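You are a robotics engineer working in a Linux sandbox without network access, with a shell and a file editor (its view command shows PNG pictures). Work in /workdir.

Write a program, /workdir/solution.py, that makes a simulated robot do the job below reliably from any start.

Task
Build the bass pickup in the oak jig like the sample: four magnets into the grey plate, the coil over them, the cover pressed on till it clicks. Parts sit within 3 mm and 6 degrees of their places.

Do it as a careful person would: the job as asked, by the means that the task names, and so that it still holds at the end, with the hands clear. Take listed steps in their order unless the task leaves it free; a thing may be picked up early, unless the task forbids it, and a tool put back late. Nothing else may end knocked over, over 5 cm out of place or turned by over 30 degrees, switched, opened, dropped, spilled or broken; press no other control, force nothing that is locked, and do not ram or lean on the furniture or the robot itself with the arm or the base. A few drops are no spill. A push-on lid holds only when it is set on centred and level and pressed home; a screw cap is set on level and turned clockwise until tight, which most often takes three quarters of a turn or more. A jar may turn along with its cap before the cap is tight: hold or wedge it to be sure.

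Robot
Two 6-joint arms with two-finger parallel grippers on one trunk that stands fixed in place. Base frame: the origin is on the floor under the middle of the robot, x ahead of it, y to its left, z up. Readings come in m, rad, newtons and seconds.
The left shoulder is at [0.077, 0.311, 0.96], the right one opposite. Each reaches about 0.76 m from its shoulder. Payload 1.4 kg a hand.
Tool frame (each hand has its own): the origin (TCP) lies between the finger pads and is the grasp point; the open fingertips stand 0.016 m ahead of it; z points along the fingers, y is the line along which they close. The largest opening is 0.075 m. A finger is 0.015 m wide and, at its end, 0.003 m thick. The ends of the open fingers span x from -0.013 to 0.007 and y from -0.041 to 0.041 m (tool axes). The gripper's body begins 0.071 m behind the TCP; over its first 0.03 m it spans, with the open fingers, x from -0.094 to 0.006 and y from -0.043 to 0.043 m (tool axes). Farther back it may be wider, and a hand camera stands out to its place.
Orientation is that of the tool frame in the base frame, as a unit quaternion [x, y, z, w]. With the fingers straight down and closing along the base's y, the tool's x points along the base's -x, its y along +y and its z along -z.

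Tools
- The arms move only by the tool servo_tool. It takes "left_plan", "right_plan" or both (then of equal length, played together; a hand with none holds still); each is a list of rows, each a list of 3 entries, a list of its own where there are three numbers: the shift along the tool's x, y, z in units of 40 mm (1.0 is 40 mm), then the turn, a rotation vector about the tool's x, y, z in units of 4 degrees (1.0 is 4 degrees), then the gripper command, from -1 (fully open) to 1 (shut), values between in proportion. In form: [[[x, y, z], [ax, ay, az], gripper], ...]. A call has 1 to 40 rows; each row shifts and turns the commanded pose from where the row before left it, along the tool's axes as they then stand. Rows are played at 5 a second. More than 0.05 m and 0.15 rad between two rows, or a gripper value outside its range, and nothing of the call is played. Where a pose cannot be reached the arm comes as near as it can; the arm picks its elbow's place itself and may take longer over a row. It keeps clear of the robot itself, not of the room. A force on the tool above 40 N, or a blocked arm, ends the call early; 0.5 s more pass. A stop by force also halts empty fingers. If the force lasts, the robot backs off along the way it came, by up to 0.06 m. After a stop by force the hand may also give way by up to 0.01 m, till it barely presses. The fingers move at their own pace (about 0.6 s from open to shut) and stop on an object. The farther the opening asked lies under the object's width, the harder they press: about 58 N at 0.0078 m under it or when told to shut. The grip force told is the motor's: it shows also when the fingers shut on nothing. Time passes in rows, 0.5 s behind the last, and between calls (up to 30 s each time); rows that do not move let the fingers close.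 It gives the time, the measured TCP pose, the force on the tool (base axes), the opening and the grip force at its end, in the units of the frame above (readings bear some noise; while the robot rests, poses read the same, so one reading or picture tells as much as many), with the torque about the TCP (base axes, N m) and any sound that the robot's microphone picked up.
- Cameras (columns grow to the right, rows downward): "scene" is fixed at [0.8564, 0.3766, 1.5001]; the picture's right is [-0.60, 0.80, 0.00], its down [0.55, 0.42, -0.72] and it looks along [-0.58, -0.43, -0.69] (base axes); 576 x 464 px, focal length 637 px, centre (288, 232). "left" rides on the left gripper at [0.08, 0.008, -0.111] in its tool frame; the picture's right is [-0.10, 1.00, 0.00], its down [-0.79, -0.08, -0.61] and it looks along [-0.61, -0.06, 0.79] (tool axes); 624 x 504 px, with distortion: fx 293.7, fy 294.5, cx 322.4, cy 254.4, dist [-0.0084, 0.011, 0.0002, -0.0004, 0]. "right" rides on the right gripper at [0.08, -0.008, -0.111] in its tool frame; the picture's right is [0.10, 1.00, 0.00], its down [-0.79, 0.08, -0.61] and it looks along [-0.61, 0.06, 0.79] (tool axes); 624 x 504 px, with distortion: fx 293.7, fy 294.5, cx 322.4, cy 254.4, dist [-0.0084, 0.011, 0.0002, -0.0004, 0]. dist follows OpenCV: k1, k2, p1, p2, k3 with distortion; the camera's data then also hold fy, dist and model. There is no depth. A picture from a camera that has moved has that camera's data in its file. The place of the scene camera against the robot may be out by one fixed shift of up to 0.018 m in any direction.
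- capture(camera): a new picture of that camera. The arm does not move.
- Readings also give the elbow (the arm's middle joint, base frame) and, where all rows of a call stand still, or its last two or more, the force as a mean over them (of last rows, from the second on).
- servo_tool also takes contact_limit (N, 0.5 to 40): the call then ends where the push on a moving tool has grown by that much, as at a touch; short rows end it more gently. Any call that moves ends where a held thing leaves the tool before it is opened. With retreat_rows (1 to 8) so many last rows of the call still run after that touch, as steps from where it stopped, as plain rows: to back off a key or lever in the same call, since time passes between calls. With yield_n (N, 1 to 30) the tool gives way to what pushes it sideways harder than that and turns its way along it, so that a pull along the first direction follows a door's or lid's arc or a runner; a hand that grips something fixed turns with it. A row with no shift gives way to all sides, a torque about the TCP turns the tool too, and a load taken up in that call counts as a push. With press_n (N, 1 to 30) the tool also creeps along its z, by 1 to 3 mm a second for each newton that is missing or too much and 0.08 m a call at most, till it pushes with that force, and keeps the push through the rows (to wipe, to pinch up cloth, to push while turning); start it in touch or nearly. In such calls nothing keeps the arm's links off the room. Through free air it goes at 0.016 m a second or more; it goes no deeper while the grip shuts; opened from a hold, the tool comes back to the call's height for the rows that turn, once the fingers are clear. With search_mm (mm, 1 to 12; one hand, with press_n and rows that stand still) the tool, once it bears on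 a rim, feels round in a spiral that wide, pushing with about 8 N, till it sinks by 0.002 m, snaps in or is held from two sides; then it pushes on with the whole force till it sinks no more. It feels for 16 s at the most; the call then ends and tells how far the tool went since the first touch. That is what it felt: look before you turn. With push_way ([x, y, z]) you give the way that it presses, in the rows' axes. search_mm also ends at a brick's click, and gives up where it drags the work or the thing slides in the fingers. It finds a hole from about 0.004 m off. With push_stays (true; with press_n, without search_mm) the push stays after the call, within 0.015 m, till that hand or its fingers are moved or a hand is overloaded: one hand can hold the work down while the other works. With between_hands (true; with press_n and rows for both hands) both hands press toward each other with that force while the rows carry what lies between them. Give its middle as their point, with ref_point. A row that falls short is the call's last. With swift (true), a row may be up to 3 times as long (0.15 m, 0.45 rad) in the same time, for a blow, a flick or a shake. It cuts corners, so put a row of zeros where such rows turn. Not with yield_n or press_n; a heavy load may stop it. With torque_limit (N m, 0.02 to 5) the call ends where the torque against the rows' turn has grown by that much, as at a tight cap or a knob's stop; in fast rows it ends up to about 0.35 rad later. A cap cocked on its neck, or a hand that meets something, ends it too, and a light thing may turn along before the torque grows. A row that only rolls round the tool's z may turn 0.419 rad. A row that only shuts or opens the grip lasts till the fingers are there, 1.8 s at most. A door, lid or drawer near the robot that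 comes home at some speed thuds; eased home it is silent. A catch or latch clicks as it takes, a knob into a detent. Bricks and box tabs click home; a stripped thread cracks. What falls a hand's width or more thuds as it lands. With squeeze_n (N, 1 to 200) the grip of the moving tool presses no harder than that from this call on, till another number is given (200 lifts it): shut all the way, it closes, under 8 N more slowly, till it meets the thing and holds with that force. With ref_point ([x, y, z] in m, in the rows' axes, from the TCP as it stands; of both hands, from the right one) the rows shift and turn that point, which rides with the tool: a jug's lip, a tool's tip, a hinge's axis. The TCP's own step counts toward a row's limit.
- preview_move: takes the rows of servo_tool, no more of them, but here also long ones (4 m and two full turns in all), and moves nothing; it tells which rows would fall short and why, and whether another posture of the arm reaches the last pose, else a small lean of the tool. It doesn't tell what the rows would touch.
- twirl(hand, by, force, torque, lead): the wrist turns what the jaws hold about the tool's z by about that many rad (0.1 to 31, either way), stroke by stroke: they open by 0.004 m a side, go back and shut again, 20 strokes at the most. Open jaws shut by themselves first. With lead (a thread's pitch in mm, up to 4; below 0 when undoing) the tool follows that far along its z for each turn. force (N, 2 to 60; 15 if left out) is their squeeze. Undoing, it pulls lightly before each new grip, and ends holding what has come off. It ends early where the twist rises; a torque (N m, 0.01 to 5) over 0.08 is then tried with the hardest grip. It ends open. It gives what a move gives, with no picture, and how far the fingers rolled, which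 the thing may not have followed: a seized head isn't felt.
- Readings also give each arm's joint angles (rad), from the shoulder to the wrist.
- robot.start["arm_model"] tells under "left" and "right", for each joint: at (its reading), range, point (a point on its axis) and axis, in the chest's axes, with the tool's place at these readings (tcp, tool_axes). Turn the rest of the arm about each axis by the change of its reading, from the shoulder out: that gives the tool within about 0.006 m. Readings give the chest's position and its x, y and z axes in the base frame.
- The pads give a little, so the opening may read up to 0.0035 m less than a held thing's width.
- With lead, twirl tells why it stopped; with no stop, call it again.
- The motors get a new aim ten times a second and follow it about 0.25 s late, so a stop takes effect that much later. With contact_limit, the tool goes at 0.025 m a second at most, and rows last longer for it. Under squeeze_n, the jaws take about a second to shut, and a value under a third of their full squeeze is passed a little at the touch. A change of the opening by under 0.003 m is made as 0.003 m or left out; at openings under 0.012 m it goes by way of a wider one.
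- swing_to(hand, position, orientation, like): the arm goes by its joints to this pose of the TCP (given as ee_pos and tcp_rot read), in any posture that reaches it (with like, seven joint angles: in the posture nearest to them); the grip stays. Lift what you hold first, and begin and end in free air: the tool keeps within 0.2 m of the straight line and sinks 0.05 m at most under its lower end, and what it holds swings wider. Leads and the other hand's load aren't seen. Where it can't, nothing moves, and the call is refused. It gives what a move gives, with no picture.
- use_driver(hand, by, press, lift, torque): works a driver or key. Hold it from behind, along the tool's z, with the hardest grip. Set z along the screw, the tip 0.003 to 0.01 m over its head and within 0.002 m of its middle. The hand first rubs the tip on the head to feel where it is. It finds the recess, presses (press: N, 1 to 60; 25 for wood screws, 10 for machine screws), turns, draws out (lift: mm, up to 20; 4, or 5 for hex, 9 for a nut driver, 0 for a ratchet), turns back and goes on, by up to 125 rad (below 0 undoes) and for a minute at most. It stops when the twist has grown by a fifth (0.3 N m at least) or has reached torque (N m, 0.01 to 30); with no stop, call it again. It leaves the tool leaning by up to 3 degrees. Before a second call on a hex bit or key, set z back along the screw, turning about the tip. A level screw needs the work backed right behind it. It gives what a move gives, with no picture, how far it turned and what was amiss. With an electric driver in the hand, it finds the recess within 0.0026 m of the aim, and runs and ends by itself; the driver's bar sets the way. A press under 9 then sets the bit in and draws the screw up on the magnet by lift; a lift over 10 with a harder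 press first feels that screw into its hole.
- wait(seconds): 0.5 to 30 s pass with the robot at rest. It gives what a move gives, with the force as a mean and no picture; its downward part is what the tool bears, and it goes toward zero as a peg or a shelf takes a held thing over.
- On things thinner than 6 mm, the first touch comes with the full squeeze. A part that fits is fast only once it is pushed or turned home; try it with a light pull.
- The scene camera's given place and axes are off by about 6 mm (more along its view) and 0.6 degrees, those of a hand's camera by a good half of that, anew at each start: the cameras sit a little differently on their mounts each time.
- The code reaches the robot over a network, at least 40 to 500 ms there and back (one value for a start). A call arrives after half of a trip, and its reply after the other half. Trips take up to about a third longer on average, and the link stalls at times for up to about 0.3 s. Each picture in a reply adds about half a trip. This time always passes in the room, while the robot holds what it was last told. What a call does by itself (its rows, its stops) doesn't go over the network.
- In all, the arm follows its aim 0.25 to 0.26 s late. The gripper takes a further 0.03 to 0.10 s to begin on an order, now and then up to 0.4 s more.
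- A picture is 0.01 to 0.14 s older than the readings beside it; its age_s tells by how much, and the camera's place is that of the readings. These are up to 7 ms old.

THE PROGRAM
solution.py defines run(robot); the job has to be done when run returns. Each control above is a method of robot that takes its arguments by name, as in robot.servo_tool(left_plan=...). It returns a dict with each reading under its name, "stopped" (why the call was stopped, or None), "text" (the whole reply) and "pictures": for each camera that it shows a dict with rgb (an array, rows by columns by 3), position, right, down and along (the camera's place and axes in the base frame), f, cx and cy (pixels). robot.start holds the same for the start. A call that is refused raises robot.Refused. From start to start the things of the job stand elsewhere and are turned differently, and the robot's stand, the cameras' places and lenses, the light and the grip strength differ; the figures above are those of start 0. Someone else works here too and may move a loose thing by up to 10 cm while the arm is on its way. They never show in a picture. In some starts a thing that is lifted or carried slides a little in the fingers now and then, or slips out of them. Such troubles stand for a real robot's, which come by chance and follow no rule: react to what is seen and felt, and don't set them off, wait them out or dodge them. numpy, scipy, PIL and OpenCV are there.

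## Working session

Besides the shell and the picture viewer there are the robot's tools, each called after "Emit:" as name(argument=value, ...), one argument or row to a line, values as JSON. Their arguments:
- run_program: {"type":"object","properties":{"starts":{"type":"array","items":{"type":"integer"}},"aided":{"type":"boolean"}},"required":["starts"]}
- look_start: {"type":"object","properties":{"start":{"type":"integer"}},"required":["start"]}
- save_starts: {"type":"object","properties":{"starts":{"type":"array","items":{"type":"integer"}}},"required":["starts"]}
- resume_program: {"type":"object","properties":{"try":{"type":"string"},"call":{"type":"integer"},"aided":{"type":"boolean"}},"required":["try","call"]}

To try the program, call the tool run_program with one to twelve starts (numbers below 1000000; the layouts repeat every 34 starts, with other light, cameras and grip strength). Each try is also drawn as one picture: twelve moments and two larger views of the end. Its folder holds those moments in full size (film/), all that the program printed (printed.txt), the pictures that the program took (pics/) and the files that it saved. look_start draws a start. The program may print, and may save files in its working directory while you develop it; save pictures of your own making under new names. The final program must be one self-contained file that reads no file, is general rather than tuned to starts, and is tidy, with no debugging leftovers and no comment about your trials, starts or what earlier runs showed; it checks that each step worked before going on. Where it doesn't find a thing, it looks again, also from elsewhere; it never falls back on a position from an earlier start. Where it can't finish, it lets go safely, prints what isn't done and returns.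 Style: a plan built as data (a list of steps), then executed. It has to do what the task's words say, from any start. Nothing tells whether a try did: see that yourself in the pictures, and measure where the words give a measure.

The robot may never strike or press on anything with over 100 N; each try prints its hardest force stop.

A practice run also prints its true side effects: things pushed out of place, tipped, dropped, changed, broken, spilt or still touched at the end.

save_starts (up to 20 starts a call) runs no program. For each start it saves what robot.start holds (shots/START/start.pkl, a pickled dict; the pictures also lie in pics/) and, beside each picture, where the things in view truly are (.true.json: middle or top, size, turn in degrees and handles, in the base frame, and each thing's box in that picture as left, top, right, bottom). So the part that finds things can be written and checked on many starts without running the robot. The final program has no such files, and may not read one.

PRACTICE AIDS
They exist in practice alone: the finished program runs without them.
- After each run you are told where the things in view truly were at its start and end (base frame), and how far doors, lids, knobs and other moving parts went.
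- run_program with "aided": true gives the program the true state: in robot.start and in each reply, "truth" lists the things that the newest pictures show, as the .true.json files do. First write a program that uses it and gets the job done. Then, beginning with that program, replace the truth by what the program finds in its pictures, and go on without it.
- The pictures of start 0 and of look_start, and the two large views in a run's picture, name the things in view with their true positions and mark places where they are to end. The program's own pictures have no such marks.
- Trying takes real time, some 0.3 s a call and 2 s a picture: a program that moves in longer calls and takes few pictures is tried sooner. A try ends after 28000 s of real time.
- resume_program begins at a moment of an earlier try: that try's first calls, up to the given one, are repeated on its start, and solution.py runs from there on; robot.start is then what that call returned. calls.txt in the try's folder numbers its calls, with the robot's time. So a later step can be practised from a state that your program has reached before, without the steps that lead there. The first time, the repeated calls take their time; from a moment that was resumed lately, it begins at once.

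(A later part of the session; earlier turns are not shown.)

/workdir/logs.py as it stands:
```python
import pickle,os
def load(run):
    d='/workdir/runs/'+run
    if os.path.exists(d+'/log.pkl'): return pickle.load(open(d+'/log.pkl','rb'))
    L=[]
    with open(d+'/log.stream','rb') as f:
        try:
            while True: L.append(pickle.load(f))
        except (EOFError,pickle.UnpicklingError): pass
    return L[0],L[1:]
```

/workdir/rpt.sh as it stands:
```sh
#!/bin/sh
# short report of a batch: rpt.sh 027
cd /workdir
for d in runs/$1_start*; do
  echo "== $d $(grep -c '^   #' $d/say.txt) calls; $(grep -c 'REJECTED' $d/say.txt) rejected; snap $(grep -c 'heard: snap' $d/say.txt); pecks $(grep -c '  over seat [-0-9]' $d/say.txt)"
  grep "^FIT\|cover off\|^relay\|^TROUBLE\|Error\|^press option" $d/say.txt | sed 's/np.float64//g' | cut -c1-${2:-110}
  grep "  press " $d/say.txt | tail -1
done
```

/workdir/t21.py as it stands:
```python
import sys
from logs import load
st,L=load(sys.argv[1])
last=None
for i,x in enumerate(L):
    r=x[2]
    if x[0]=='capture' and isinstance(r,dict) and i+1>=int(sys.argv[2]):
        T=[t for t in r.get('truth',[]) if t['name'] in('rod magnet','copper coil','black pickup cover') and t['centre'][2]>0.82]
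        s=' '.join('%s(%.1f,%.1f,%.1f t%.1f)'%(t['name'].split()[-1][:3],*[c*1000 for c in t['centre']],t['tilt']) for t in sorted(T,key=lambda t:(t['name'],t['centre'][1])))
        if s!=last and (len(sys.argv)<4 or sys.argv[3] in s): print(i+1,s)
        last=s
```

Emit:
run_program(
  starts=[223,228,229,230,231,232,237],
  aided=true,
)

```text
start 223: the program ran to its end; ended at 707 s after 381 calls; force stops 0; side effects: none; picture: runs/034_start223/film.png
truly, at the start (base frame, m): copper coil middle [0.471, 0.108, 0.806], turned -102.0 degrees; rod magnet middle [0.482, -0.026, 0.81], turned 161.0 degrees; rod magnet middle [0.401, -0.03, 0.81], turned 174.0 degrees; rod magnet middle [0.434, 0.025, 0.81], turned 127.0 degrees; rod magnet middle [0.392, -0.102, 0.81], turned 75.0 degrees; black pickup cover middle [0.345, -0.155, 0.808], turned -80.0 degrees; grey bobbin plate middle [0.485, -0.1, 0.817], turned -90.0 degrees; mounted sample pickup middle [0.48, -0.25, 0.814], turned -90.0 degrees; ink pad lid middle [0.585, -0.165, 0.814], turned to -0.0 degrees (shut 0.0, open 115.0); black ink pad middle [0.587, -0.165, 0.806], turned -90.0 degrees; rubber stamp middle [0.6, -0.06, 0.839], turned -90.0 degrees
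truly, at the end (base frame, m): rod magnet middle [0.485, -0.071, 0.826], turned 153.0 degrees; rod magnet middle [0.485, -0.109, 0.826], turned -144.0 degrees; rod magnet middle [0.485, -0.09, 0.826], turned 179.0 degrees; rod magnet middle [0.485, -0.128, 0.826], turned 80.0 degrees; black pickup cover middle [0.485, -0.1, 0.829], turned -90.0 degrees; mounted sample pickup middle [0.48, -0.25, 0.814], turned -90.0 degrees
truly, parts that move: ink pad lid turns from 0 (shut) to 115 (open) degrees: -0 at the start, -0 to -0 on the way, -0 at the end; control plate volume knob turns from 0 (shut) to 300 (open) degrees: 0 at the start, 0 to 0 on the way, 0 at the end; control plate tone knob turns from 0 (shut) to 300 (open) degrees: 0 at the start, 0 to 0 on the way, 0 at the end

start 228: the program ran to its end; ended at 709 s after 424 calls; force stops 0; side effects: none; picture: runs/034_start228/film.png
truly, at the start (base frame, m): copper coil middle [0.468, 0.144, 0.806], turned 168.0 degrees; rod magnet middle [0.399, -0.04, 0.81], turned -100.0 degrees; rod magnet middle [0.46, -0.054, 0.81], turned 179.0 degrees; rod magnet middle [0.441, 0.023, 0.81], turned -35.0 degrees; rod magnet middle [0.479, -0.115, 0.81], turned -157.0 degrees; black pickup cover middle [0.432, -0.212, 0.808], turned 111.0 degrees; grey bobbin plate middle [0.535, -0.1, 0.817], turned -90.0 degrees; mounted sample pickup middle [0.53, -0.25, 0.814], turned -90.0 degrees; ink pad lid middle [0.635, -0.165, 0.814], turned to -0.0 degrees (shut 0.0, open 115.0); black ink pad middle [0.637, -0.165, 0.806], turned -90.0 degrees; rubber stamp middle [0.65, -0.06, 0.839], turned -90.0 degrees; white index card middle [0.68, 0.26, 0.8], turned -90.0 degrees
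truly, at the end (base frame, m): copper coil middle [0.535, -0.099, 0.827], turned -89.0 degrees; rod magnet middle [0.535, -0.071, 0.826], turned -122.0 degrees; rod magnet middle [0.536, -0.109, 0.826], turned -33.0 degrees; rod magnet middle [0.535, -0.128, 0.826], turned 105.0 degrees; rod magnet middle [0.535, -0.09, 0.826], turned 0.0 degrees; black pickup cover middle [0.535, -0.1, 0.829], turned -90.0 degrees; mounted sample pickup middle [0.53, -0.25, 0.814], turned -90.0 degrees
truly, parts that move: ink pad lid turns from 0 (shut) to 115 (open) degrees: -0 at the start, -0 to -0 on the way, -0 at the end; control plate volume knob turns from 0 (shut) to 300 (open) degrees: 0 at the start, 0 to 0 on the way, 0 at the end; control plate tone knob turns from 0 (shut) to 300 (open) degrees: 0 at the start, 0 to 0 on the way, 0 at the end

start 229: the program ran to its end; ended at 605 s after 296 calls; force stops 0; side effects: none; picture: runs/034_start229/film.png
truly, at the start (base frame, m): copper coil middle [0.46, 0.208, 0.806], turned 66.0 degrees; rod magnet middle [0.321, 0.274, 0.81], turned -36.0 degrees; rod magnet middle [0.331, 0.074, 0.81], turned 145.0 degrees; rod magnet middle [0.398, 0.116, 0.81], turned 113.0 degrees; rod magnet middle [0.371, 0.074, 0.81], turned 26.0 degrees; black pickup cover middle [0.349, 0.221, 0.808], turned 21.0 degrees; mounted sample pickup middle [0.43, -0.1, 0.814], turned -90.0 degrees; mahogany offcut middle [0.63, -0.14, 0.822], turned -90.0 degrees; grey bobbin plate middle [0.435, 0.05, 0.817], turned -90.0 degrees; ink pad lid middle [0.535, -0.015, 0.814], turned to -0.0 degrees (shut 0.0, open 115.0); black ink pad middle [0.537, -0.015, 0.806], turned -90.0 degrees; rubber stamp middle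 [0.55, 0.09, 0.839], turned -90.0 degrees; maple finish sample middle [0.62, 0.27, 0.806], turned -86.0 degrees; sanding block middle [0.71, -0.01, 0.815], turned 0.0 degrees; white index card middle [0.58, 0.41, 0.8], turned -90.0 degrees
truly, at the end (base frame, m): copper coil middle [0.434, 0.048, 0.827], turned -89.0 degrees; rod magnet middle [0.434, 0.078, 0.826], turned -14.0 degrees; rod magnet middle [0.434, 0.059, 0.826], turned 54.0 degrees; rod magnet middle [0.434, 0.021, 0.826], turned 52.0 degrees; rod magnet middle [0.434, 0.04, 0.826], turned -66.0 degrees; black pickup cover middle [0.435, 0.05, 0.829], turned -90.0 degrees; white index card middle [0.58, 0.41, 0.8], turned -90.0 degrees
truly, parts that move: ink pad lid turns from 0 (shut) to 115 (open) degrees: -0 at the start, -0 to -0 on the way, -0 at the end; control plate volume knob turns from 0 (shut) to 300 (open) degrees: 0 at the start, 0 to 0 on the way, 0 at the end

start 230: the program ran to its end; ended at 1223 s after 826 calls; force stops 0; side effects: none; picture: runs/034_start230/film.png
truly, at the start (base frame, m): copper coil middle [0.55, 0.303, 0.806], turned -116.0 degrees; rod magnet middle [0.466, 0.128, 0.81], turned 160.0 degrees; rod magnet middle [0.405, 0.214, 0.81], turned 142.0 degrees; rod magnet middle [0.382, 0.108, 0.81], turned -102.0 degrees; rod magnet middle [0.431, 0.136, 0.81], turned 102.0 degrees; black pickup cover middle [0.42, -0.063, 0.808], turned -44.0 degrees; mounted sample pickup middle [0.53, -0.1, 0.814], turned -90.0 degrees; mahogany offcut middle [0.73, -0.14, 0.822], turned -90.0 degrees; ink pad lid middle [0.635, -0.015, 0.814], turned to -0.0 degrees (shut 0.0, open 115.0); black ink pad middle [0.637, -0.015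, 0.806], turned -90.0 degrees; grey bobbin plate middle [0.535, 0.05, 0.817], turned -90.0 degrees
truly, at the end (base frame, m): copper coil middle [0.535, 0.048, 0.827], turned 91.0 degrees; rod magnet middle [0.536, 0.021, 0.826], turned 138.0 degrees; rod magnet middle [0.535, 0.04, 0.826], turned 147.0 degrees; rod magnet middle [0.535, 0.059, 0.826], turned 179.0 degrees; rod magnet middle [0.535, 0.078, 0.826], turned 113.0 degrees; black pickup cover middle [0.397, 0.024, 0.808], turned -31.0 degrees
truly, parts that move: ink pad lid turns from 0 (shut) to 115 (open) degrees: -0 at the start, -0 to -0 on the way, -0 at the end; control plate volume knob turns from 0 (shut) to 300 (open) degrees: 0 at the start, 0 to 0 on the way, 0 at the end; control plate tone knob turns from 0 (shut) to 300 (open) degrees: 0 at the start, 0 to 0 on the way, 0 at the end
the cover does not go in
the cover is not in the fingers
the cover is no longer where it was
the cover does not go in
Not done: set the cover on; centre the cover; press the cover till it clicks

start 231: the program ran to its end; ended at 576 s after 345 calls; force stops 0; side effects: none; picture: runs/034_start231/film.png
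truly, at the start (base frame, m): copper coil middle [0.392, -0.05, 0.806], turned 47.0 degrees; rod magnet middle [0.428, 0.076, 0.81], turned -38.0 degrees; rod magnet middle [0.377, 0.125, 0.81], turned 78.0 degrees; rod magnet middle [0.393, 0.041, 0.81], turned 16.0 degrees; rod magnet middle [0.36, 0.227, 0.81], turned 11.0 degrees; black pickup cover middle [0.515, 0.281, 0.808], turned 151.0 degrees; mounted sample pickup middle [0.48, -0.1, 0.814], turned -90.0 degrees; grey bobbin plate middle [0.485, 0.05, 0.817], turned -90.0 degrees; mahogany offcut middle [0.68, -0.14, 0.822], turned -90.0 degrees; ink pad lid middle [0.585, -0.015, 0.814], turned to -0.0 degrees (shut 0.0, open 115.0); black ink pad middle [0.587, -0.015, 0.806], turned -90.0 degrees; rubber stamp middle [0.6, 0.09, 0.839], turned -90.0 degrees; maple finish sample middle [0.67, 0.27, 0.806], turned -86.0 degrees; white index card middle [0.63, 0.41, 0.8], turned -90.0 degrees
truly, at the end (base frame, m): copper coil middle [0.485, 0.049, 0.827], turned -90.0 degrees; rod magnet middle [0.485, 0.078, 0.826], turned 132.0 degrees; rod magnet middle [0.485, 0.021, 0.826], turned 91.0 degrees; rod magnet middle [0.485, 0.059, 0.826], turned 36.0 degrees; rod magnet middle [0.485, 0.04, 0.826], turned 24.0 degrees; black pickup cover middle [0.485, 0.05, 0.829], turned 90.0 degrees
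truly, parts that move: ink pad lid turns from 0 (shut) to 115 (open) degrees: -0 at the start, -0 to -0 on the way, -0 at the end; control plate volume knob turns from 0 (shut) to 300 (open) degrees: 0 at the start, 0 to 0 on the way, 0 at the end; control plate tone knob turns from 0 (shut) to 300 (open) degrees: 0 at the start, 0 to 0 on the way, 0 at the end

start 232: the program ran to its end; ended at 614 s after 329 calls; force stops 0; side effects: none; picture: runs/034_start232/film.png
truly, at the start (base frame, m): copper coil middle [0.363, 0.079, 0.806], turned -125.0 degrees; rod magnet middle [0.273, -0.105, 0.81], turned 175.0 degrees; rod magnet middle [0.439, -0.002, 0.81], turned 138.0 degrees; rod magnet middle [0.395, 0.207, 0.81], turned 27.0 degrees; rod magnet middle [0.407, 0.009, 0.81], turned -166.0 degrees; black pickup cover middle [0.296, -0.196, 0.808], turned -93.0 degrees; grey bobbin plate middle [0.435, -0.1, 0.817], turned -90.0 degrees; mounted sample pickup middle [0.43, -0.25, 0.814], turned -90.0 degrees; ink pad lid middle [0.535, -0.165, 0.814], turned to -0.0 degrees (shut 0.0, open 115.0); rubber stamp middle [0.55, -0.06, 0.839], turned -90.0 degrees; black ink pad middle [0.537, -0.165, 0.806], turned -90.0 degrees; white index card middle [0.58, 0.26, 0.8], turned -90.0 degrees
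truly, at the end (base frame, m): copper coil middle [0.435, -0.1, 0.827], turned -91.0 degrees; rod magnet middle [0.435, -0.071, 0.826], turned 99.0 degrees; rod magnet middle [0.436, -0.109, 0.826], turned -76.0 degrees; rod magnet middle [0.435, -0.128, 0.826], turned 45.0 degrees; rod magnet middle [0.436, -0.09, 0.826], turned -36.0 degrees; black pickup cover middle [0.436, -0.1, 0.829], turned -91.0 degrees; mounted sample pickup middle [0.43, -0.25, 0.814], turned -90.0 degrees
truly, parts that move: ink pad lid turns from 0 (shut) to 115 (open) degrees: -0 at the start, -0 to -0 on the way, -0 at the end; control plate tone knob turns from 0 (shut) to 300 (open) degrees: 0 at the start, 0 to 0 on the way, 0 at the end; control plate volume knob turns from 0 (shut) to 300 (open) degrees: 0 at the start, 0 to 0 on the way, 0 at the end

start 237: the program ran to its end; ended at 643 s after 340 calls; force stops 0; side effects: none; picture: runs/034_start237/film.png
truly, at the start (base frame, m): copper coil middle [0.383, -0.062, 0.806], turned 89.0 degrees; rod magnet middle [0.348, -0.021, 0.81], turned 121.0 degrees; rod magnet middle [0.313, 0.021, 0.81], turned 15.0 degrees; rod magnet middle [0.39, 0.127, 0.81], turned 45.0 degrees; rod magnet middle [0.361, 0.028, 0.81], turned 86.0 degrees; black pickup cover middle [0.458, 0.058, 0.808], turned 47.0 degrees; grey bobbin plate middle [0.485, -0.1, 0.817], turned -90.0 degrees; mounted sample pickup middle [0.48, -0.25, 0.814], turned -90.0 degrees; ink pad lid middle [0.585, -0.165, 0.814], turned to -0.0 degrees (shut 0.0, open 115.0); black ink pad middle [0.587, -0.165, 0.806], turned -90.0 degrees; rubber stamp middle [0.6, -0.06, 0.839], turned -90.0 degrees
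truly, at the end (base frame, m): rod magnet middle [0.486, -0.071, 0.826], turned 113.0 degrees; rod magnet middle [0.486, -0.09, 0.826], turned 145.0 degrees; rod magnet middle [0.485, -0.128, 0.826], turned 26.0 degrees; rod magnet middle [0.485, -0.109, 0.826], turned 55.0 degrees; black pickup cover middle [0.485, -0.1, 0.829], turned 89.0 degrees; mounted sample pickup middle [0.48, -0.25, 0.814], turned -90.0 degrees
truly, parts that move: ink pad lid turns from 0 (shut) to 115 (open) degrees: -0 at the start, -0 to -0 on the way, -0 at the end; control plate volume knob turns from 0 (shut) to 300 (open) degrees: 0 at the start, 0 to 0 on the way, 0 at the end
```

```bash
cd /workdir && ./rpt.sh 034 100
```

```text
== runs/034_start223 381 calls; 0 rejected; snap 1; pecks 10
FIT magnet 0 right cost 0.05 -0.11 -0.07 lean 10 yaws 130 133 tilt 0 0 0.0235 0.0235
FIT magnet 1 right cost 0.01 -0.11 -0.05 lean -10 yaws 40 83 tilt 0 0 0.0235 0.0235
FIT magnet 2 right cost 0.10 -0.07 -0.06 lean -15 yaws 40 93 tilt 0 0 0.0235 0.0235
FIT magnet 3 right cost 2.29 1.53 -0.09 lean -20 yaws 90 83 tilt 0 0 0.0235 0.0235
FIT coil coil right cost 0.68 0.15 -0.09 lean -35 yaws 80 92 tilt 0 0 0.039 0.039
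FIT cover cover right cost 0.06 -0.12 -0.06 lean -15 yaws 103 93 tilt 0 0 0.045 0.045
  cover off 0.6053948062396807
press option right 0.82 345.0 -12.0 0.0 0.015000000000000003 [ 0.02  0.79  0.44  0.04 -0.06  0.  ] 0
press option left 1.61 255.0 -32.0 0.2 0.037 [-0.    0.92  0.48  0.42 -0.18  0.03] 0.166154499267738
  press 23 [1.37, 0.24, 21.78] [-1.59  2.28 -3.63]
== runs/034_start228 424 calls; 0 rejected; snap 1; pecks 13
FIT magnet 3 right cost -0.10 -0.12 -0.05 lean 20 yaws -60 -81 tilt 0 0 0.0235 0.0235
FIT magnet 2 right cost -0.10 -0.11 -0.06 lean 20 yaws 120 -81 tilt 0 0 0.0235 0.0235
FIT magnet 1 right cost -0.13 -0.11 -0.06 lean 15 yaws 130 -81 tilt 0 0 0.0235 0.0235
FIT magnet 0 right cost -0.12 -0.08 -0.06 lean 10 yaws 140 -81 tilt 0 0 0.0235 0.0235
FIT coil coil right cost 1.05 1.39 -0.06 lean 30 yaws 167 -90 tilt -4 0 0.039 0.039
FIT cover cover right cost -0.05 -0.12 -0.04 lean 25 yaws 111 -90 tilt 0 0 0.045 0.045
  cover off 0.8361560596527299
press option right 0.91 300.0 -16.0 0.1 0.034999999999999996 [ 0.05  0.82  0.42 -0.05  0.   -0.  ] 0
press option left 2.54 210.0 -40.0 0.2 0.019 [-0.    0.99  0.55  1.    0.18 -0.02] 0.208116958421454
  press 23 [-4.02, -3.74, 21.36] [ 1.56  1.44 -8.39]
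== runs/034_start229 296 calls; 0 rejected; snap 1; pecks 6
FIT magnet 3 left cost -0.17 -0.12 -0.09 lean 10 yaws 50 70 tilt 0 0 0.0235 0.0235
FIT magnet 2 left cost -0.11 -0.12 -0.06 lean 0 yaws -0 -90 tilt 0 0 0.0235 0.0235
FIT magnet 1 left cost -0.08 -0.12 -0.07 lean -5 yaws 0 -90 tilt 0 0 0.0235 0.0235
FIT magnet 0 left cost 0.46 0.41 -0.12 lean -20 yaws -30 -90 tilt 0 0 0.0235 0.0235
FIT coil coil left cost 0.13 -0.07 -0.12 lean -20 yaws 67 -89 tilt 0 0 0.039 0.039
FIT cover cover left cost -0.11 -0.12 -0.06 lean 0 yaws 21 -89 tilt 0 0 0.045 0.045
  cover off 0.4515536836474148
press option right 0.94 0.0 -20.0 0.1 0.013000000000000001 [ 0.02  0.83  0.44  0.02  0.08 -0.03] 0.2
press option left 0.74 330.0 -16.0 0.0 0.019 [ 0.03  0.75  0.43 -0.03 -0.01 -0.  ] 0.301613992810078
  press 23 [0.3, 1.22, 21.84] [-0.64  0.66 -5.08]
== runs/034_start230 826 calls; 46 rejected; snap 0; pecks 24
FIT magnet 0 left cost 0.23 -0.12 -0.09 lean -25 yaws 0 -28 tilt 0 0 0.0235 0.0235
FIT magnet 1 left cost 0.33 -0.12 0.34 lean 25 yaws 80 82 tilt 0 0 0.0235 0.0235
FIT magnet 2 left cost 0.38 -0.12 0.06 lean -25 yaws 0 -78 tilt 0 0 0.0235 0.0235
FIT magnet 3 left cost -0.01 -0.12 0.04 lean 20 yaws 70 81 tilt 0 0 0.0235 0.0235
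FIT coil coil left cost 0.57 -0.05 -0.07 lean -35 yaws 65 -89 tilt 0 0 0.039 0.039
FIT cover cover left cost 0.65 -0.12 0.20 lean -30 yaws -43 -90 tilt 0 0 0.045 0.045
TROUBLE the cover does not go in
FIT cover cover left cost 0.81 -0.12 0.29 lean -25 yaws -14 -89 tilt 0 4 0.045 0.045
TROUBLE the cover is not in the fingers
FIT cover cover left cost 0.64 -0.12 0.30 lean -25 yaws -14 -89 tilt 0 4 0.045 0.045
TROUBLE the cover is no longer where it was
FIT cover cover left cost 0.79 -0.12 -0.07 lean -35 yaws -13 -89 tilt 0 0 0.045 0.045
TROUBLE the cover does not go in
== runs/034_start231 345 calls; 0 rejected; snap 1; pecks 8
FIT magnet 0 left cost -0.07 -0.12 -0.02 lean 20 yaws 70 81 tilt 0 0 0.0235 0.0235
FIT magnet 1 left cost -0.12 -0.12 -0.05 lean 15 yaws 70 81 tilt 0 0 0.0235 0.0235
FIT magnet 2 left cost -0.13 -0.11 -0.06 lean 10 yaws 60 81 tilt 0 0 0.0235 0.0235
FIT magnet 3 left cost -0.10 -0.07 -0.06 lean 5 yaws -90 81 tilt 0 0 0.0235 0.0235
FIT coil coil left cost 0.14 -0.01 -0.06 lean -15 yaws 48 -89 tilt 0 0 0.039 0.039
FIT cover cover left cost 0.06 -0.12 -0.06 lean -15 yaws -28 -89 tilt 0 0 0.045 0.045
  cover off 0.8893701918109657
press option right 1.31 330.0 -28.0 0.2 0.019 [-0.01  0.89  0.47  0.28  0.1  -0.02] 0.22981825223408
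press option left 0.87 225.0 -16.0 0.1 0.025 [ 0.02  0.8   0.42 -0.06  0.   -0.01] 0.389765145623141
  press 23 [-5.17, 3.78, 21.54] [-0.13  1.8  -5.67]
== runs/034_start232 329 calls; 0 rejected; snap 1; pecks 7
FIT magnet 3 right cost 0.02 -0.12 -0.10 lean 10 yaws -0 -62 tilt 0 0 0.0235 0.0235
FIT magnet 2 right cost -0.14 -0.10 -0.08 lean 15 yaws 140 -82 tilt 0 0 0.0235 0.0235
FIT magnet 1 right cost -0.14 -0.08 -0.08 lean 10 yaws 130 -82 tilt 0 0 0.0235 0.0235
FIT magnet 0 right cost 0.54 -0.03 -0.10 lean -35 yaws 60 88 tilt 0 0 0.0235 0.0235
FIT coil coil right cost -0.01 -0.04 -0.12 lean -10 yaws 53 88 tilt 0 0 0.039 0.039
FIT cover cover right cost -0.16 -0.12 -0.08 lean 5 yaws 85 88 tilt 0 0 0.045 0.045
  cover off 0.33007688055329726
press option right 0.65 315.0 -16.0 0.1 0.025 [-0.02  0.67  0.38 -0.06 -0.   -0.01] 0.80848194736124
press option left 1.21 255.0 -28.0 0.2 0.037 [ 0.01  0.87  0.45  0.17 -0.15  0.04] 0.284471692019593
  press 23 [-4.67, -1.89, 20.99] [ 1.22  0.73 -6.06]
== runs/034_start237 340 calls; 0 rejected; snap 1; pecks 9
FIT magnet 3 right cost -0.16 -0.12 -0.08 lean 10 yaws 140 131 tilt 0 0 0.0235 0.0235
FIT magnet 2 right cost -0.15 -0.12 -0.07 lean 15 yaws 150 -79 tilt 0 0 0.0235 0.0235
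FIT magnet 1 right cost -0.14 -0.10 -0.08 lean 15 yaws -50 -79 tilt 0 0 0.0235 0.0235
FIT magnet 0 right cost 0.02 0.12 -0.10 lean 20 yaws -60 -79 tilt 0 0 0.0235 0.0235
FIT coil coil right cost -0.05 -0.08 -0.07 lean -5 yaws 90 90 tilt 0 0 0.039 0.039
FIT cover cover right cost 0.14 -0.06 -0.11 lean -20 yaws 48 90 tilt 0 0 0.045 0.045
  cover off 0.6498769460640144
press option right 0.8 29.999999999999996 -16.0 0.0 0.019 [-0.01  0.78  0.43 -0.02  0.02 -0.  ] 0.24
press option left 1.52 255.0 -32.0 0.2 0.037 [ 0.01  0.92  0.47  0.44 -0.18  0.03] 0.214842862177699
  press 23 [-1.02, -0.28, 21.27] [ 0.24  1.73 -5.16]
```

```bash
cd /workdir && f=runs/034_start230/say.txt; grep -n "^FIT\|TROUBLE\|over seat" $f | cut -c1-110 | tail -32; grep -n REJECTED $f | awk -F: '{print $1}' | tr '\n' ' '; grep REJECTED $f | awk '{print $1}' | sort | uniq -c; python3 t21.py 034_start230 250 cover | awk 'NR%3==1' | head -30 | cut -c1-150
```

```text
356:FIT magnet 2 left cost 0.38 -0.12 0.06 lean -25 yaws 0 -78 tilt 0 0 0.0235 0.0235
438:  over seat 0.18690009138844246 [ 0.4  -0.25  0.19]
455:FIT magnet 3 left cost -0.01 -0.12 0.04 lean 20 yaws 70 81 tilt 0 0 0.0235 0.0235
548:  over seat 4.232025288852467 [0.16 0.4  4.23]
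594:  over seat 0.24961216000858177 [0.48 0.48 0.25]
612:FIT coil coil left cost 0.57 -0.05 -0.07 lean -35 yaws 65 -89 tilt 0 0 0.039 0.039
696:  over seat 24.933616943996096 [ 3.44  0.5  24.94]
769:  over seat 0.8709366506086854 [1.04 1.42 0.87]
789:FIT cover cover left cost 0.65 -0.12 0.20 lean -30 yaws -43 -90 tilt 0 0 0.045 0.045
890:  over seat 11.766169799896039 [ 2.14  0.9  11.77]
952:  over seat 12.199352516239765 [ 2.47 -1.38 12.2 ]
1002:  over seat 13.238860673185695 [-0.29 -2.18 13.24]
1058:  over seat 12.8425462070044 [ 4.33  0.48 12.85]
1107:  over seat 64.48106802797498 [  3.56 -89.2   72.33]
1166:  over seat 16.23437145139195 [ 7.02 -2.55 16.29]
1204:  over seat 17.288910260075568 [10.97 -2.25 17.39]
1244:  over seat 17.995723201867932 [14.61  0.93 18.16]
1247:TROUBLE the cover does not go in
1320:FIT cover cover left cost 0.81 -0.12 0.29 lean -25 yaws -14 -89 tilt 0 4 0.045 0.045
1392:TROUBLE the cover is not in the fingers
1440:FIT cover cover left cost 0.64 -0.12 0.30 lean -25 yaws -14 -89 tilt 0 4 0.045 0.045
1491:TROUBLE the cover is no longer where it was
1550:FIT cover cover left cost 0.79 -0.12 -0.07 lean -35 yaws -13 -89 tilt 0 0 0.045 0.045
1637:  over seat 14.5333007089066 [ 4.76 -0.01 14.55]
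1688:  over seat 17.390374294217356 [ 8.5  -1.24 17.46]
1728:  over seat 18.13608270544749 [12.66 -2.85 18.29]
1770:  over seat 18.89207592337977 [14.91 -0.94 19.14]
1820:  over seat 19.388508270106733 [19.14 -5.75 19.72]
1860:  over seat 20.30514782985343 [19.57 -4.02 20.75]
1901:  over seat 22.334525527904724 [27.47 -8.67 23.  ]
1943:  over seat 22.628227085979905 [26.22 -3.36 23.41]
1946:TROUBLE the cover does not go in
1287 1288 1290 1291 1297 1298 1299 1301 1303 1304 1314 1315 1316 1317 1334 1375 1384 1403 1404 1405 1406 1413 1415 1424 1425 1426 1427 1428 1429 1457 1473 1481 1489 1501 1502 1503 1504 1508 1512 1514 1522 1523 1524 1525 1530 1536       9 cover
     37 magnet
```

```bash
cd /workdir && f=runs/034_start230/say.txt; sed -n '789,1110p' $f | grep -v "^       \(sample\|coil\|magnet\)\|capture\|sink" | sed 's/ magnet \[[^]]*\] y[-0-9]* t[0-9]*//g; s/ plate.*//; s/ coil \[[^]]*\] y[-0-9]* t[0-9]*//' | cut -c1-125 | head -150
```

```text
FIT cover cover left cost 0.65 -0.12 0.20 lean -30 yaws -43 -90 tilt 0 0 0.045 0.045
   #311 t=541.6 servo l 10  [0.4441, -0.0253, 0.9136] F [-7.0, 4.5, -1.2] op 0.0205 0.0 
       cover seen 1.00 found 0.96 ok dc -6.2 [-2.   0.8 -1.  -0.1 -0.2 -0.5] [137.  421.4 -53.5]
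   #313 t=547.1 servo l 23  [0.411, -0.0658, 0.8539] F [3.0, -2.9, -0.6] op 0.0454 0.1 
       jig seen 0.22 found 1.00 ok dc -3.1 [ 3.8  4.1 -4.4  1.   0.4 -0.6] [ 91.3 534.2  62.4]
       cover seen 1.00 found 0.93 ok dc 6.8 [-0.8 -0.1 -5.8 -0.6 -0.6 -0.5] [137.1 421.2 -53.3]
   #315 t=548.4 servo l 2  [0.4105, -0.0632, 0.8623] F [3.3, -3.9, -3.5] op 0.0454 0.1 
   #316 t=550.4 servo l 7  [0.4134, -0.0678, 0.8481] F [0.4, -1.4, 2.3] op 0.0454 0.0 
       jig seen 0.22 found 1.00 ok dc -27.9 [ 0.8  2.8 -4.7  0.6  1.2 -0.2] [ 91.3 534.1  62.6]
       cover seen 1.00 found 0.93 ok dc 2.2 [ 2.3  1.3 -3.9 -0.2 -0.2 -0.4] [137.1 421.1 -53.3]
  aim [ 3.27 -2.45  5.25] 3.27 [  3.2   10.09  -2.48 -11.26   8.16   4.8 ]
   #318 t=551.9 servo l 3  [0.4105, -0.0631, 0.8633] F [3.5, -4.5, -0.9] op 0.0454 0.1 
   #319 t=553.9 servo l 7  [0.4103, -0.0668, 0.8451] F [0.6, 0.6, 2.9] op 0.0454 0.0 
       jig seen 0.21 found 1.00 ok dc -26.8 [-0.1  6.3 -4.3  0.1  1.5 -0.6] [ 91.3 534.1  62.7]
       cover seen 1.00 found 0.93 ok dc 1.3 [-3.4 -0.9 -2.4  0.1  0.2 -0.1] [137.1 421.2 -53.3]
  aim [ 0.7  -1.49  2.02] 1.49 [  4.79  10.15   8.75 -16.77  10.42   3.13]
   #321 t=555.3 servo l 3  [0.4126, -0.0611, 0.8628] F [1.7, -2.7, -1.9] op 0.0454 0.0 
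   #322 t=557.3 servo l 7  [0.4109, -0.0638, 0.8441] F [-0.3, -0.5, 2.0] op 0.0454 0.0 
       jig seen 0.23 found 1.00 ok dc 1.5 [ 0.9  4.5 -4.8  0.3  1.   0.1] [ 91.3 534.   62.7]
       cover seen 1.00 found 0.89 ok dc 1.4 [-2.3 -1.5 -3.5  0.2  0.1 -0.1] [137.1 421.1 -53.3]
  aim [1.28 1.47 1.21] 1.47 [  4.72  11.28   9.59 -15.64  11.52   2.56]
   #324 t=558.6 servo l 2  [0.4092, -0.0614, 0.8458] F [-1.1, 0.6, -3.8] op 0.0454 0.1 
   #325 t=560.6 servo l 7  [0.4101, -0.0651, 0.8298] F [0.4, 0.6, 2.3] op 0.0454 0.1 
       jig seen 0.21 found 1.00 ok dc -13.8 [ 0.7  4.1 -3.9  0.7  1.1 -0.3] [ 91.3 534.1  62.7]
       cover seen 1.00 found 0.92 ok dc 1.8 [ 0.6 -0.9 -3.3 -0.1  0.2 -0.3] [137.1 421.2 -53.3]
  aim [0.32 0.21 2.71] 0.32 [  5.4   12.97   7.71 -14.02  10.24   3.01]
   #327 t=562.0 servo l 3  [0.4129, -0.0618, 0.849] F [1.4, -2.9, -1.8] op 0.0454 0.1 
   #328 t=564.0 servo l 7  [0.4106, -0.0656, 0.8276] F [0.4, -0.1, 1.5] op 0.0454 0.0 
       jig seen 0.21 found 1.00 ok dc -11.1 [2.3 7.4 0.  0.8 0.8 0.6] [ 91.3 534.1  62.7]
       cover seen 1.00 found 0.92 ok dc 1.8 [ 0.5  2.2 -0.3 -0.7 -0.1  0.2] [137.1 421.1 -53.3]
  aim [ 0.79 -0.04  0.23] 0.79 [  5.76  16.08   9.13 -17.74   9.97   3.12]
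   #330 t=565.1 swing l 0  [0.4109, -0.0657, 0.8281] F [0.9, -1.0, 0.6] op 0.0454 0.0 
   #331 t=566.9 servo l 5  [0.411, -0.0655, 0.828] F [1.5, -2.1, 0.9] op 0.0299 55.0 
  seat [-0.08  3.6  -3.23 -1.69 -1.37 -0.91]
   #332 t=568.9 servo l 7  [0.4111, -0.063, 0.8597] F [-0.7, -0.7, -3.1] op 0.0299 54.7 
   #333 t=572.0 servo l 12  [0.5354, 0.0525, 0.8784] F [-9.1, 1.8, -1.8] op 0.0299 55.0 
     TRUE cover [536, 49, 859] y-91 t0
       jig seen 0.35 found 0.92 ok dc -5.6 [-28.9  -4.3   1.    0.5   0.6   0.3] [ 91.3 534.1  62.6]
   #335 t=573.3 servo l 2  [0.5321, 0.0492, 0.8828] F [-10.1, 4.0, -2.6] op 0.0299 55.5 
   #336 t=575.3 servo l 7  [0.5332, 0.0511, 0.8635] F [8.2, -3.3, 0.4] op 0.0299 54.9 
     TRUE cover [534, 47, 843] y-91 t1
       jig seen 0.33 found 0.83 ok dc -25.0 [-15.2   2.1   1.5  -0.2  -0.1  -0.1] [ 91.3 534.2  62.5]
  aim [-1.87 -1.61 -4.64] 1.96 [ -6.08 -14.4   10.56 -18.7  -15.98  -3.74]
   #338 t=576.5 servo l 2  [0.534, 0.0485, 0.889] F [-6.6, 3.4, 0.5] op 0.0299 54.7 
   #339 t=578.5 servo l 7  [0.5352, 0.0539, 0.8672] F [8.4, -4.1, 0.8] op 0.0299 54.8 
     TRUE cover [535, 50, 846] y-91 t1
       jig seen 0.34 found 0.89 ok dc -22.1 [-13.9   1.    2.    0.6  -0.3  -0.1] [ 91.3 534.1  62.6]
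  aim [-0.2   1.11 -0.77] 1.11 [ -8.72 -22.12  14.92 -21.63 -16.48  -4.59]
   #341 t=579.7 servo l 2  [0.5346, 0.05, 0.8907] F [-8.8, 4.9, -1.1] op 0.0299 54.7 
   #342 t=581.7 servo l 7  [0.5343, 0.0529, 0.8645] F [7.6, -3.3, -0.1] op 0.0299 54.7 
     TRUE cover [535, 49, 844] y-91 t0
       jig seen 0.34 found 0.89 ok dc -31.0 [-9.2 -0.9  2.3  0.4 -0.3 -0. ] [ 91.3 534.1  62.7]
  aim [-0.34  0.03 -3.54] 0.39 [ -6.7  -25.34  19.38 -25.97 -13.09  -4.41]
   #344 t=583.0 servo l 2  [0.5341, 0.0495, 0.8897] F [-8.6, 4.4, -0.7] op 0.0299 55.2 
   #345 t=585.0 servo l 7  [0.5353, 0.0519, 0.8706] F [6.9, -2.1, 0.7] op 0.0299 55.0 
     TRUE cover [536, 48, 850] y-91 t0
       jig seen 0.33 found 0.90 ok dc -33.9 [-16.1  -0.7   0.9   0.3  -0.3   0.4] [ 91.3 534.   62.8]
  aim [ 0.52 -0.8   2.8 ] 0.8 [ -6.91 -21.9    6.47 -14.69 -13.58  -5.58]
   #347 t=586.2 servo l 2  [0.533, 0.0504, 0.888] F [-7.6, 3.7, -0.8] op 0.0299 54.8 
   #348 t=588.2 servo l 7  [0.5362, 0.0531, 0.8667] F [9.7, -3.6, -0.1] op 0.0299 54.7 
     TRUE cover [537, 49, 846] y-91 t0
       jig seen 0.35 found 0.84 ok dc -33.1 [-14.   -0.3   0.2  -0.5   0.1   0.6] [ 91.3 533.9  62.9]
  aim [ 1.31  0.47 -1.56] 1.5399999999999998 [ -7.31 -22.25  11.93 -18.79 -13.23 -19.08]
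   #350 t=589.4 servo l 2  [0.5355, 0.0534, 0.8644] F [9.4, -4.0, 0.4] op 0.0299 55.2 
   #351 t=590.4 servo l 2  [0.536, 0.0532, 0.8634] F [16.5, -6.0, 0.9] op 0.0299 54.8 
   #352 t=591.4 servo l 2  [0.5364, 0.0534, 0.8629] F [6.4, -2.5, 0.2] op 0.0299 55.1 
   #353 t=592.4 servo l 2  [0.5363, 0.0534, 0.8616] F [8.6, -3.0, 0.2] op 0.0299 55.0 
   #354 t=593.4 servo l 2  [0.5363, 0.0532, 0.8615] F [9.5, -2.9, 1.5] op 0.0299 55.2 
     TRUE cover [537, 49, 841] y-91 t0
       jig seen 0.38 found 0.94 ok dc -31.3 [-5.8 -1.7  0.4  0.3 -0.3  0.5] [ 91.3 533.8  62.9]
  over seat 11.766169799896039 [ 2.14  0.9  11.77]
   #356 t=594.5 swing l 0  [0.5355, 0.0528, 0.8601] F [3.7, -1.1, 1.2] op 0.0299 54.8 
   #357 t=596.5 servo l 7  [0.5364, 0.0516, 0.8755] F [-4.5, 2.0, -1.3] op 0.0299 54.6 
   #358 t=597.5 servo l 2  [0.5324, 0.0498, 0.8869] F [-12.1, 4.6, -2.2] op 0.0299 54.8 
   #359 t=599.5 servo l 7  [0.5361, 0.0532, 0.866] F [8.4, -3.3, -1.0] op 0.0299 54.9 
     TRUE cover [537, 49, 845] y-92 t0
       jig seen 0.35 found 0.84 ok dc -44.5 [-14.8   3.2   1.8  -0.    0.1   0.4] [ 91.3 533.8  63. ]
  aim [ 1.35  0.64 -2.21] 2.0799999999999996 [ -6.18 -25.01  14.16 -19.06 -11.73 -32.58]
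   #361 t=600.7 servo l 2  [0.5345, 0.0512, 0.8886] F [-2.8, 0.9, 1.1] op 0.0299 54.7 
   #362 t=602.7 servo l 7  [0.5369, 0.0531, 0.8673] F [9.6, -4.1, -0.1] op 0.0299 55.1 
     TRUE cover [538, 50, 846] y-93 t1
       jig seen 0.38 found 0.88 ok dc -41.6 [-17.6  -3.9  -1.3  -0.    0.4  -0.6] [ 91.3 533.8  63. ]
  aim [ 2.55  1.06 -0.29] 3.62 [ -5.78 -28.12  15.2  -19.8  -12.29 -50.58]
   #364 t=603.9 servo l 2  [0.5371, 0.0542, 0.8854] F [-14.8, 4.2, -2.9] op 0.0299 55.2 
   #365 t=605.9 servo l 7  [0.5342, 0.0519, 0.8687] F [9.3, -2.4, 0.2] op 0.0299 54.5 
     TRUE cover [536, 51, 848] y-91 t0
       jig seen 0.34 found 0.92 ok dc -38.2 [-10.8  -3.7  -0.2   0.6  -0.1  -0.4] [ 91.3 533.8  63. ]
  aim [0.83 1.81 0.82] 1.81 [  6.18 -24.45   7.87 -14.5   10.26   3.08]
   #367 t=607.2 servo l 2  [0.5386, 0.0531, 0.8896] F [-10.4, 3.2, -1.3] op 0.0299 54.8 
   #368 t=609.2 servo l 7  [0.533, 0.0508, 0.8674] F [9.9, -3.6, 0.6] op 0.0299 55.5 
     TRUE cover [535, 50, 846] y-91 t0
       jig seen 0.34 found 0.89 ok dc -40.0 [-11.7  -1.7  -1.    0.7  -0.   -0.6] [ 91.3 533.8  63. ]
  aim [-0.39  0.84 -0.45] 0.8400000000000001 [  7.32 -21.91   4.65 -12.69   8.84   4.48]
   #370 t=610.4 servo l 2  [0.5373, 0.0531, 0.8886] F [-9.8, 3.0, -0.7] op 0.0299 54.7 
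   #371 t=612.4 servo l 7  [0.5344, 0.0499, 0.8704] F [8.5, -1.3, -0.1] op 0.0299 54.8 
     TRUE cover [536, 48, 850] y-91 t0
       jig seen 0.34 found 0.82 ok dc -40.9 [-27.5  -0.8   1.9  -0.1  -0.1   0.2] [ 91.3 533.7  63.2]
  aim [ 0.76 -0.58  2.2 ] 0.78 [  8.07 -20.41   0.99 -11.3    9.6    6.57]
   #373 t=613.6 servo l 2  [0.5332, 0.0505, 0.8658] F [7.9, -2.1, 0.4] op 0.0299 54.6 
   #374 t=614.6 servo l 2  [0.5331, 0.0503, 0.8646] F [12.4, -3.5, 0.1] op 0.0299 54.9 
   #375 t=615.6 servo l 2  [0.533, 0.0501, 0.8642] F [5.6, -1.3, -0.5] op 0.0299 54.9 
   #376 t=616.6 servo l 2  [0.5338, 0.0495, 0.8645] F [7.7, -1.2, 1.2] op 0.0299 55.7 
   #377 t=617.6 servo l 2  [0.5339, 0.0498, 0.8644] F [4.2, -0.7, -0.5] op 0.0299 55.2 
   #378 t=618.6 servo l 2  [0.5347, 0.0494, 0.8643] F [3.4, -0.8, 0.1] op 0.0299 54.6 
   #379 t=619.6 servo l 2  [0.5354, 0.0488, 0.863] F [6.7, -1.9, 0.9] op 0.0299 54.9 
   #380 t=620.6 servo l 2  [0.5354, 0.0487, 0.8629] F [7.3, -1.1, 1.0] op 0.0299 54.6 
   #381 t=621.6 servo l 2  [0.5354, 0.0488, 0.8617] F [9.0, -2.7, 1.7] op 0.0299 54.2 
   #382 t=622.6 servo l 2  [0.5354, 0.0487, 0.8616] F [7.2, -2.3, 2.9] op 0.0299 54.6 
     TRUE cover [538, 47, 841] y-91 t1
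       jig seen 0.38 found 0.92 ok dc -15.1 [-8.6 -4.3  0.4  0.9 -0.7  1.1] [ 91.4 533.7  63.1]
  over seat 12.199352516239765 [ 2.47 -1.38 12.2 ]
   #384 t=623.6 swing l 0  [0.535, 0.0493, 0.8619] F [5.5, -1.9, 0.9] op 0.0299 54.9 
   #385 t=625.6 servo l 7  [0.5349, 0.0512, 0.8683] F [-1.2, 0.8, -2.2] op 0.0299 54.5 
   #386 t=626.6 servo l 2  [0.5391, 0.0519, 0.8893] F [-9.9, 2.5, -1.3] op 0.0299 55.2 
   #387 t=628.6 servo l 7  [0.5346, 0.0476, 0.8682] F [7.7, -1.3, 1.3] op 0.0299 55.0 
     TRUE cover [537, 47, 847] y-90 t0
       jig seen 0.33 found 0.90 ok dc -1.0 [-10.5  -0.3   0.5   0.7  -0.5   0.3] [ 91.4 533.7  63.2]
  aim [ 1.09 -1.11  0.14] 1.17 [  7.78 -18.66   1.3  -10.76   9.44   6.57]
   #389 t=629.9 servo l 2  [0.5391, 0.0513, 0.8866] F [-10.7, 2.2, -1.8] op 0.0299 54.8 
   #390 t=631.9 servo l 7  [0.5333, 0.0487, 0.8658] F [10.0, -2.9, 1.0] op 0.0299 55.1 
     TRUE cover [535, 47, 845] y-91 t1
       jig seen 0.33 found 0.88 ok dc -1.1 [-17.5  -0.3   1.    0.4   0.2  -0.6] [ 91.4 533.8  63.1]
  aim [-0.45 -0.1  -2.18] 0.51 [  6.99 -19.42   2.7   -7.88   8.92   3.79]
   #392 t=633.1 servo l 2  [0.5382, 0.0503, 0.8862] F [-11.1, 3.8, -1.9] op 0.0299 54.9 
   #393 t=635.1 servo l 7  [0.5331, 0.0489, 0.8708] F [7.5, -2.1, -0.5] op 0.0299 54.8 
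     TRUE cover [535, 48, 850] y-91 t0
       jig seen 0.33 found 0.85 ok dc -1.9 [-21.8  -1.6   0.3   0.3   0.1  -0.1] [ 91.3 533.9  63.1]
  aim [-0.35  0.18  2.75] 0.37 [  7.02 -22.07   3.92  -8.37   9.55   2.75]
   #395 t=636.3 servo l 2  [0.5387, 0.0493, 0.8903] F [-9.7, 2.6, -0.8] op 0.0299 55.1 
   #396 t=638.3 servo l 7  [0.5332, 0.0493, 0.8669] F [6.4, -2.5, -0.3] op 0.0299 55.5 
     TRUE cover [535, 48, 846] y-91 t0
       jig seen 0.33 found 0.87 ok dc -2.0 [-20.   -0.7   0.1   0.2   0.    0.1] [ 91.3 533.9  63.1]
  aim [-0.9   0.08 -1.28] 0.9700000000000001 [  6.16 -20.05   5.43 -11.41   7.01   2.79]
   #398 t=639.5 servo l 2  [0.5379, 0.0509, 0.886] F [-10.6, 3.1, -2.5] op 0.0299 55.2 
   #399 t=641.5 servo l 7  [0.5335, 0.0484, 0.8674] F [2.9, -1.2, -0.5] op 0.0299 55.0 
     TRUE cover [535, 47, 847] y-91 t1
       jig seen 0.33 found 0.89 ok dc -8.5 [-23.6   1.4   0.6  -0.3   0.4   0.2] [ 91.3 534.4  62.9]
  aim [-0.42 -0.57 -0.68] 0.57 [  6.17 -19.67   2.46 -10.26   7.79   3.82]
   #401 t=642.7 servo l 2  [0.5322, 0.0492, 0.8655] F [8.4, -2.8, 0.5] op 0.0299 54.0 
   #402 t=643.7 servo l 2  [0.5323, 0.0492, 0.8648] F [9.7, -2.8, 0.3] op 0.0299 55.5 
   #403 t=644.8 servo l 2  [0.5325, 0.0489, 0.8632] F [9.2, -1.9, 0.6] op 0.0299 55.1 
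   #404 t=645.8 servo l 2  [0.5332, 0.0482, 0.863] F [7.3, -1.5, 0.9] op 0.0299 54.8 
     TRUE cover [535, 47, 842] y-91 t0
       jig seen 0.33 found 0.90 ok dc -29.4 [-13.6  -1.5   1.4   1.3  -0.5  -0.1] [ 91.3 534.3  63. ]
  over seat 13.238860673185695 [-0.29 -2.18 13.24]
   #406 t=646.8 swing l 0  [0.5334, 0.0486, 0.8626] F [0.5, 0.2, -0.4] op 0.0299 54.7 
   #407 t=648.8 servo l 7  [0.5348, 0.0496, 0.8755] F [-5.7, 1.7, -2.1] op 0.0299 54.9 
   #408 t=649.8 servo l 2  [0.5382, 0.056, 0.8855] F [-8.0, 2.2, -2.3] op 0.0299 55.0 
   #409 t=651.8 servo l 7  [0.5348, 0.0526, 0.8681] F [8.9, -2.3, -0.3] op 0.0299 54.8 
     TRUE cover [537, 52, 847] y-91 t0
```

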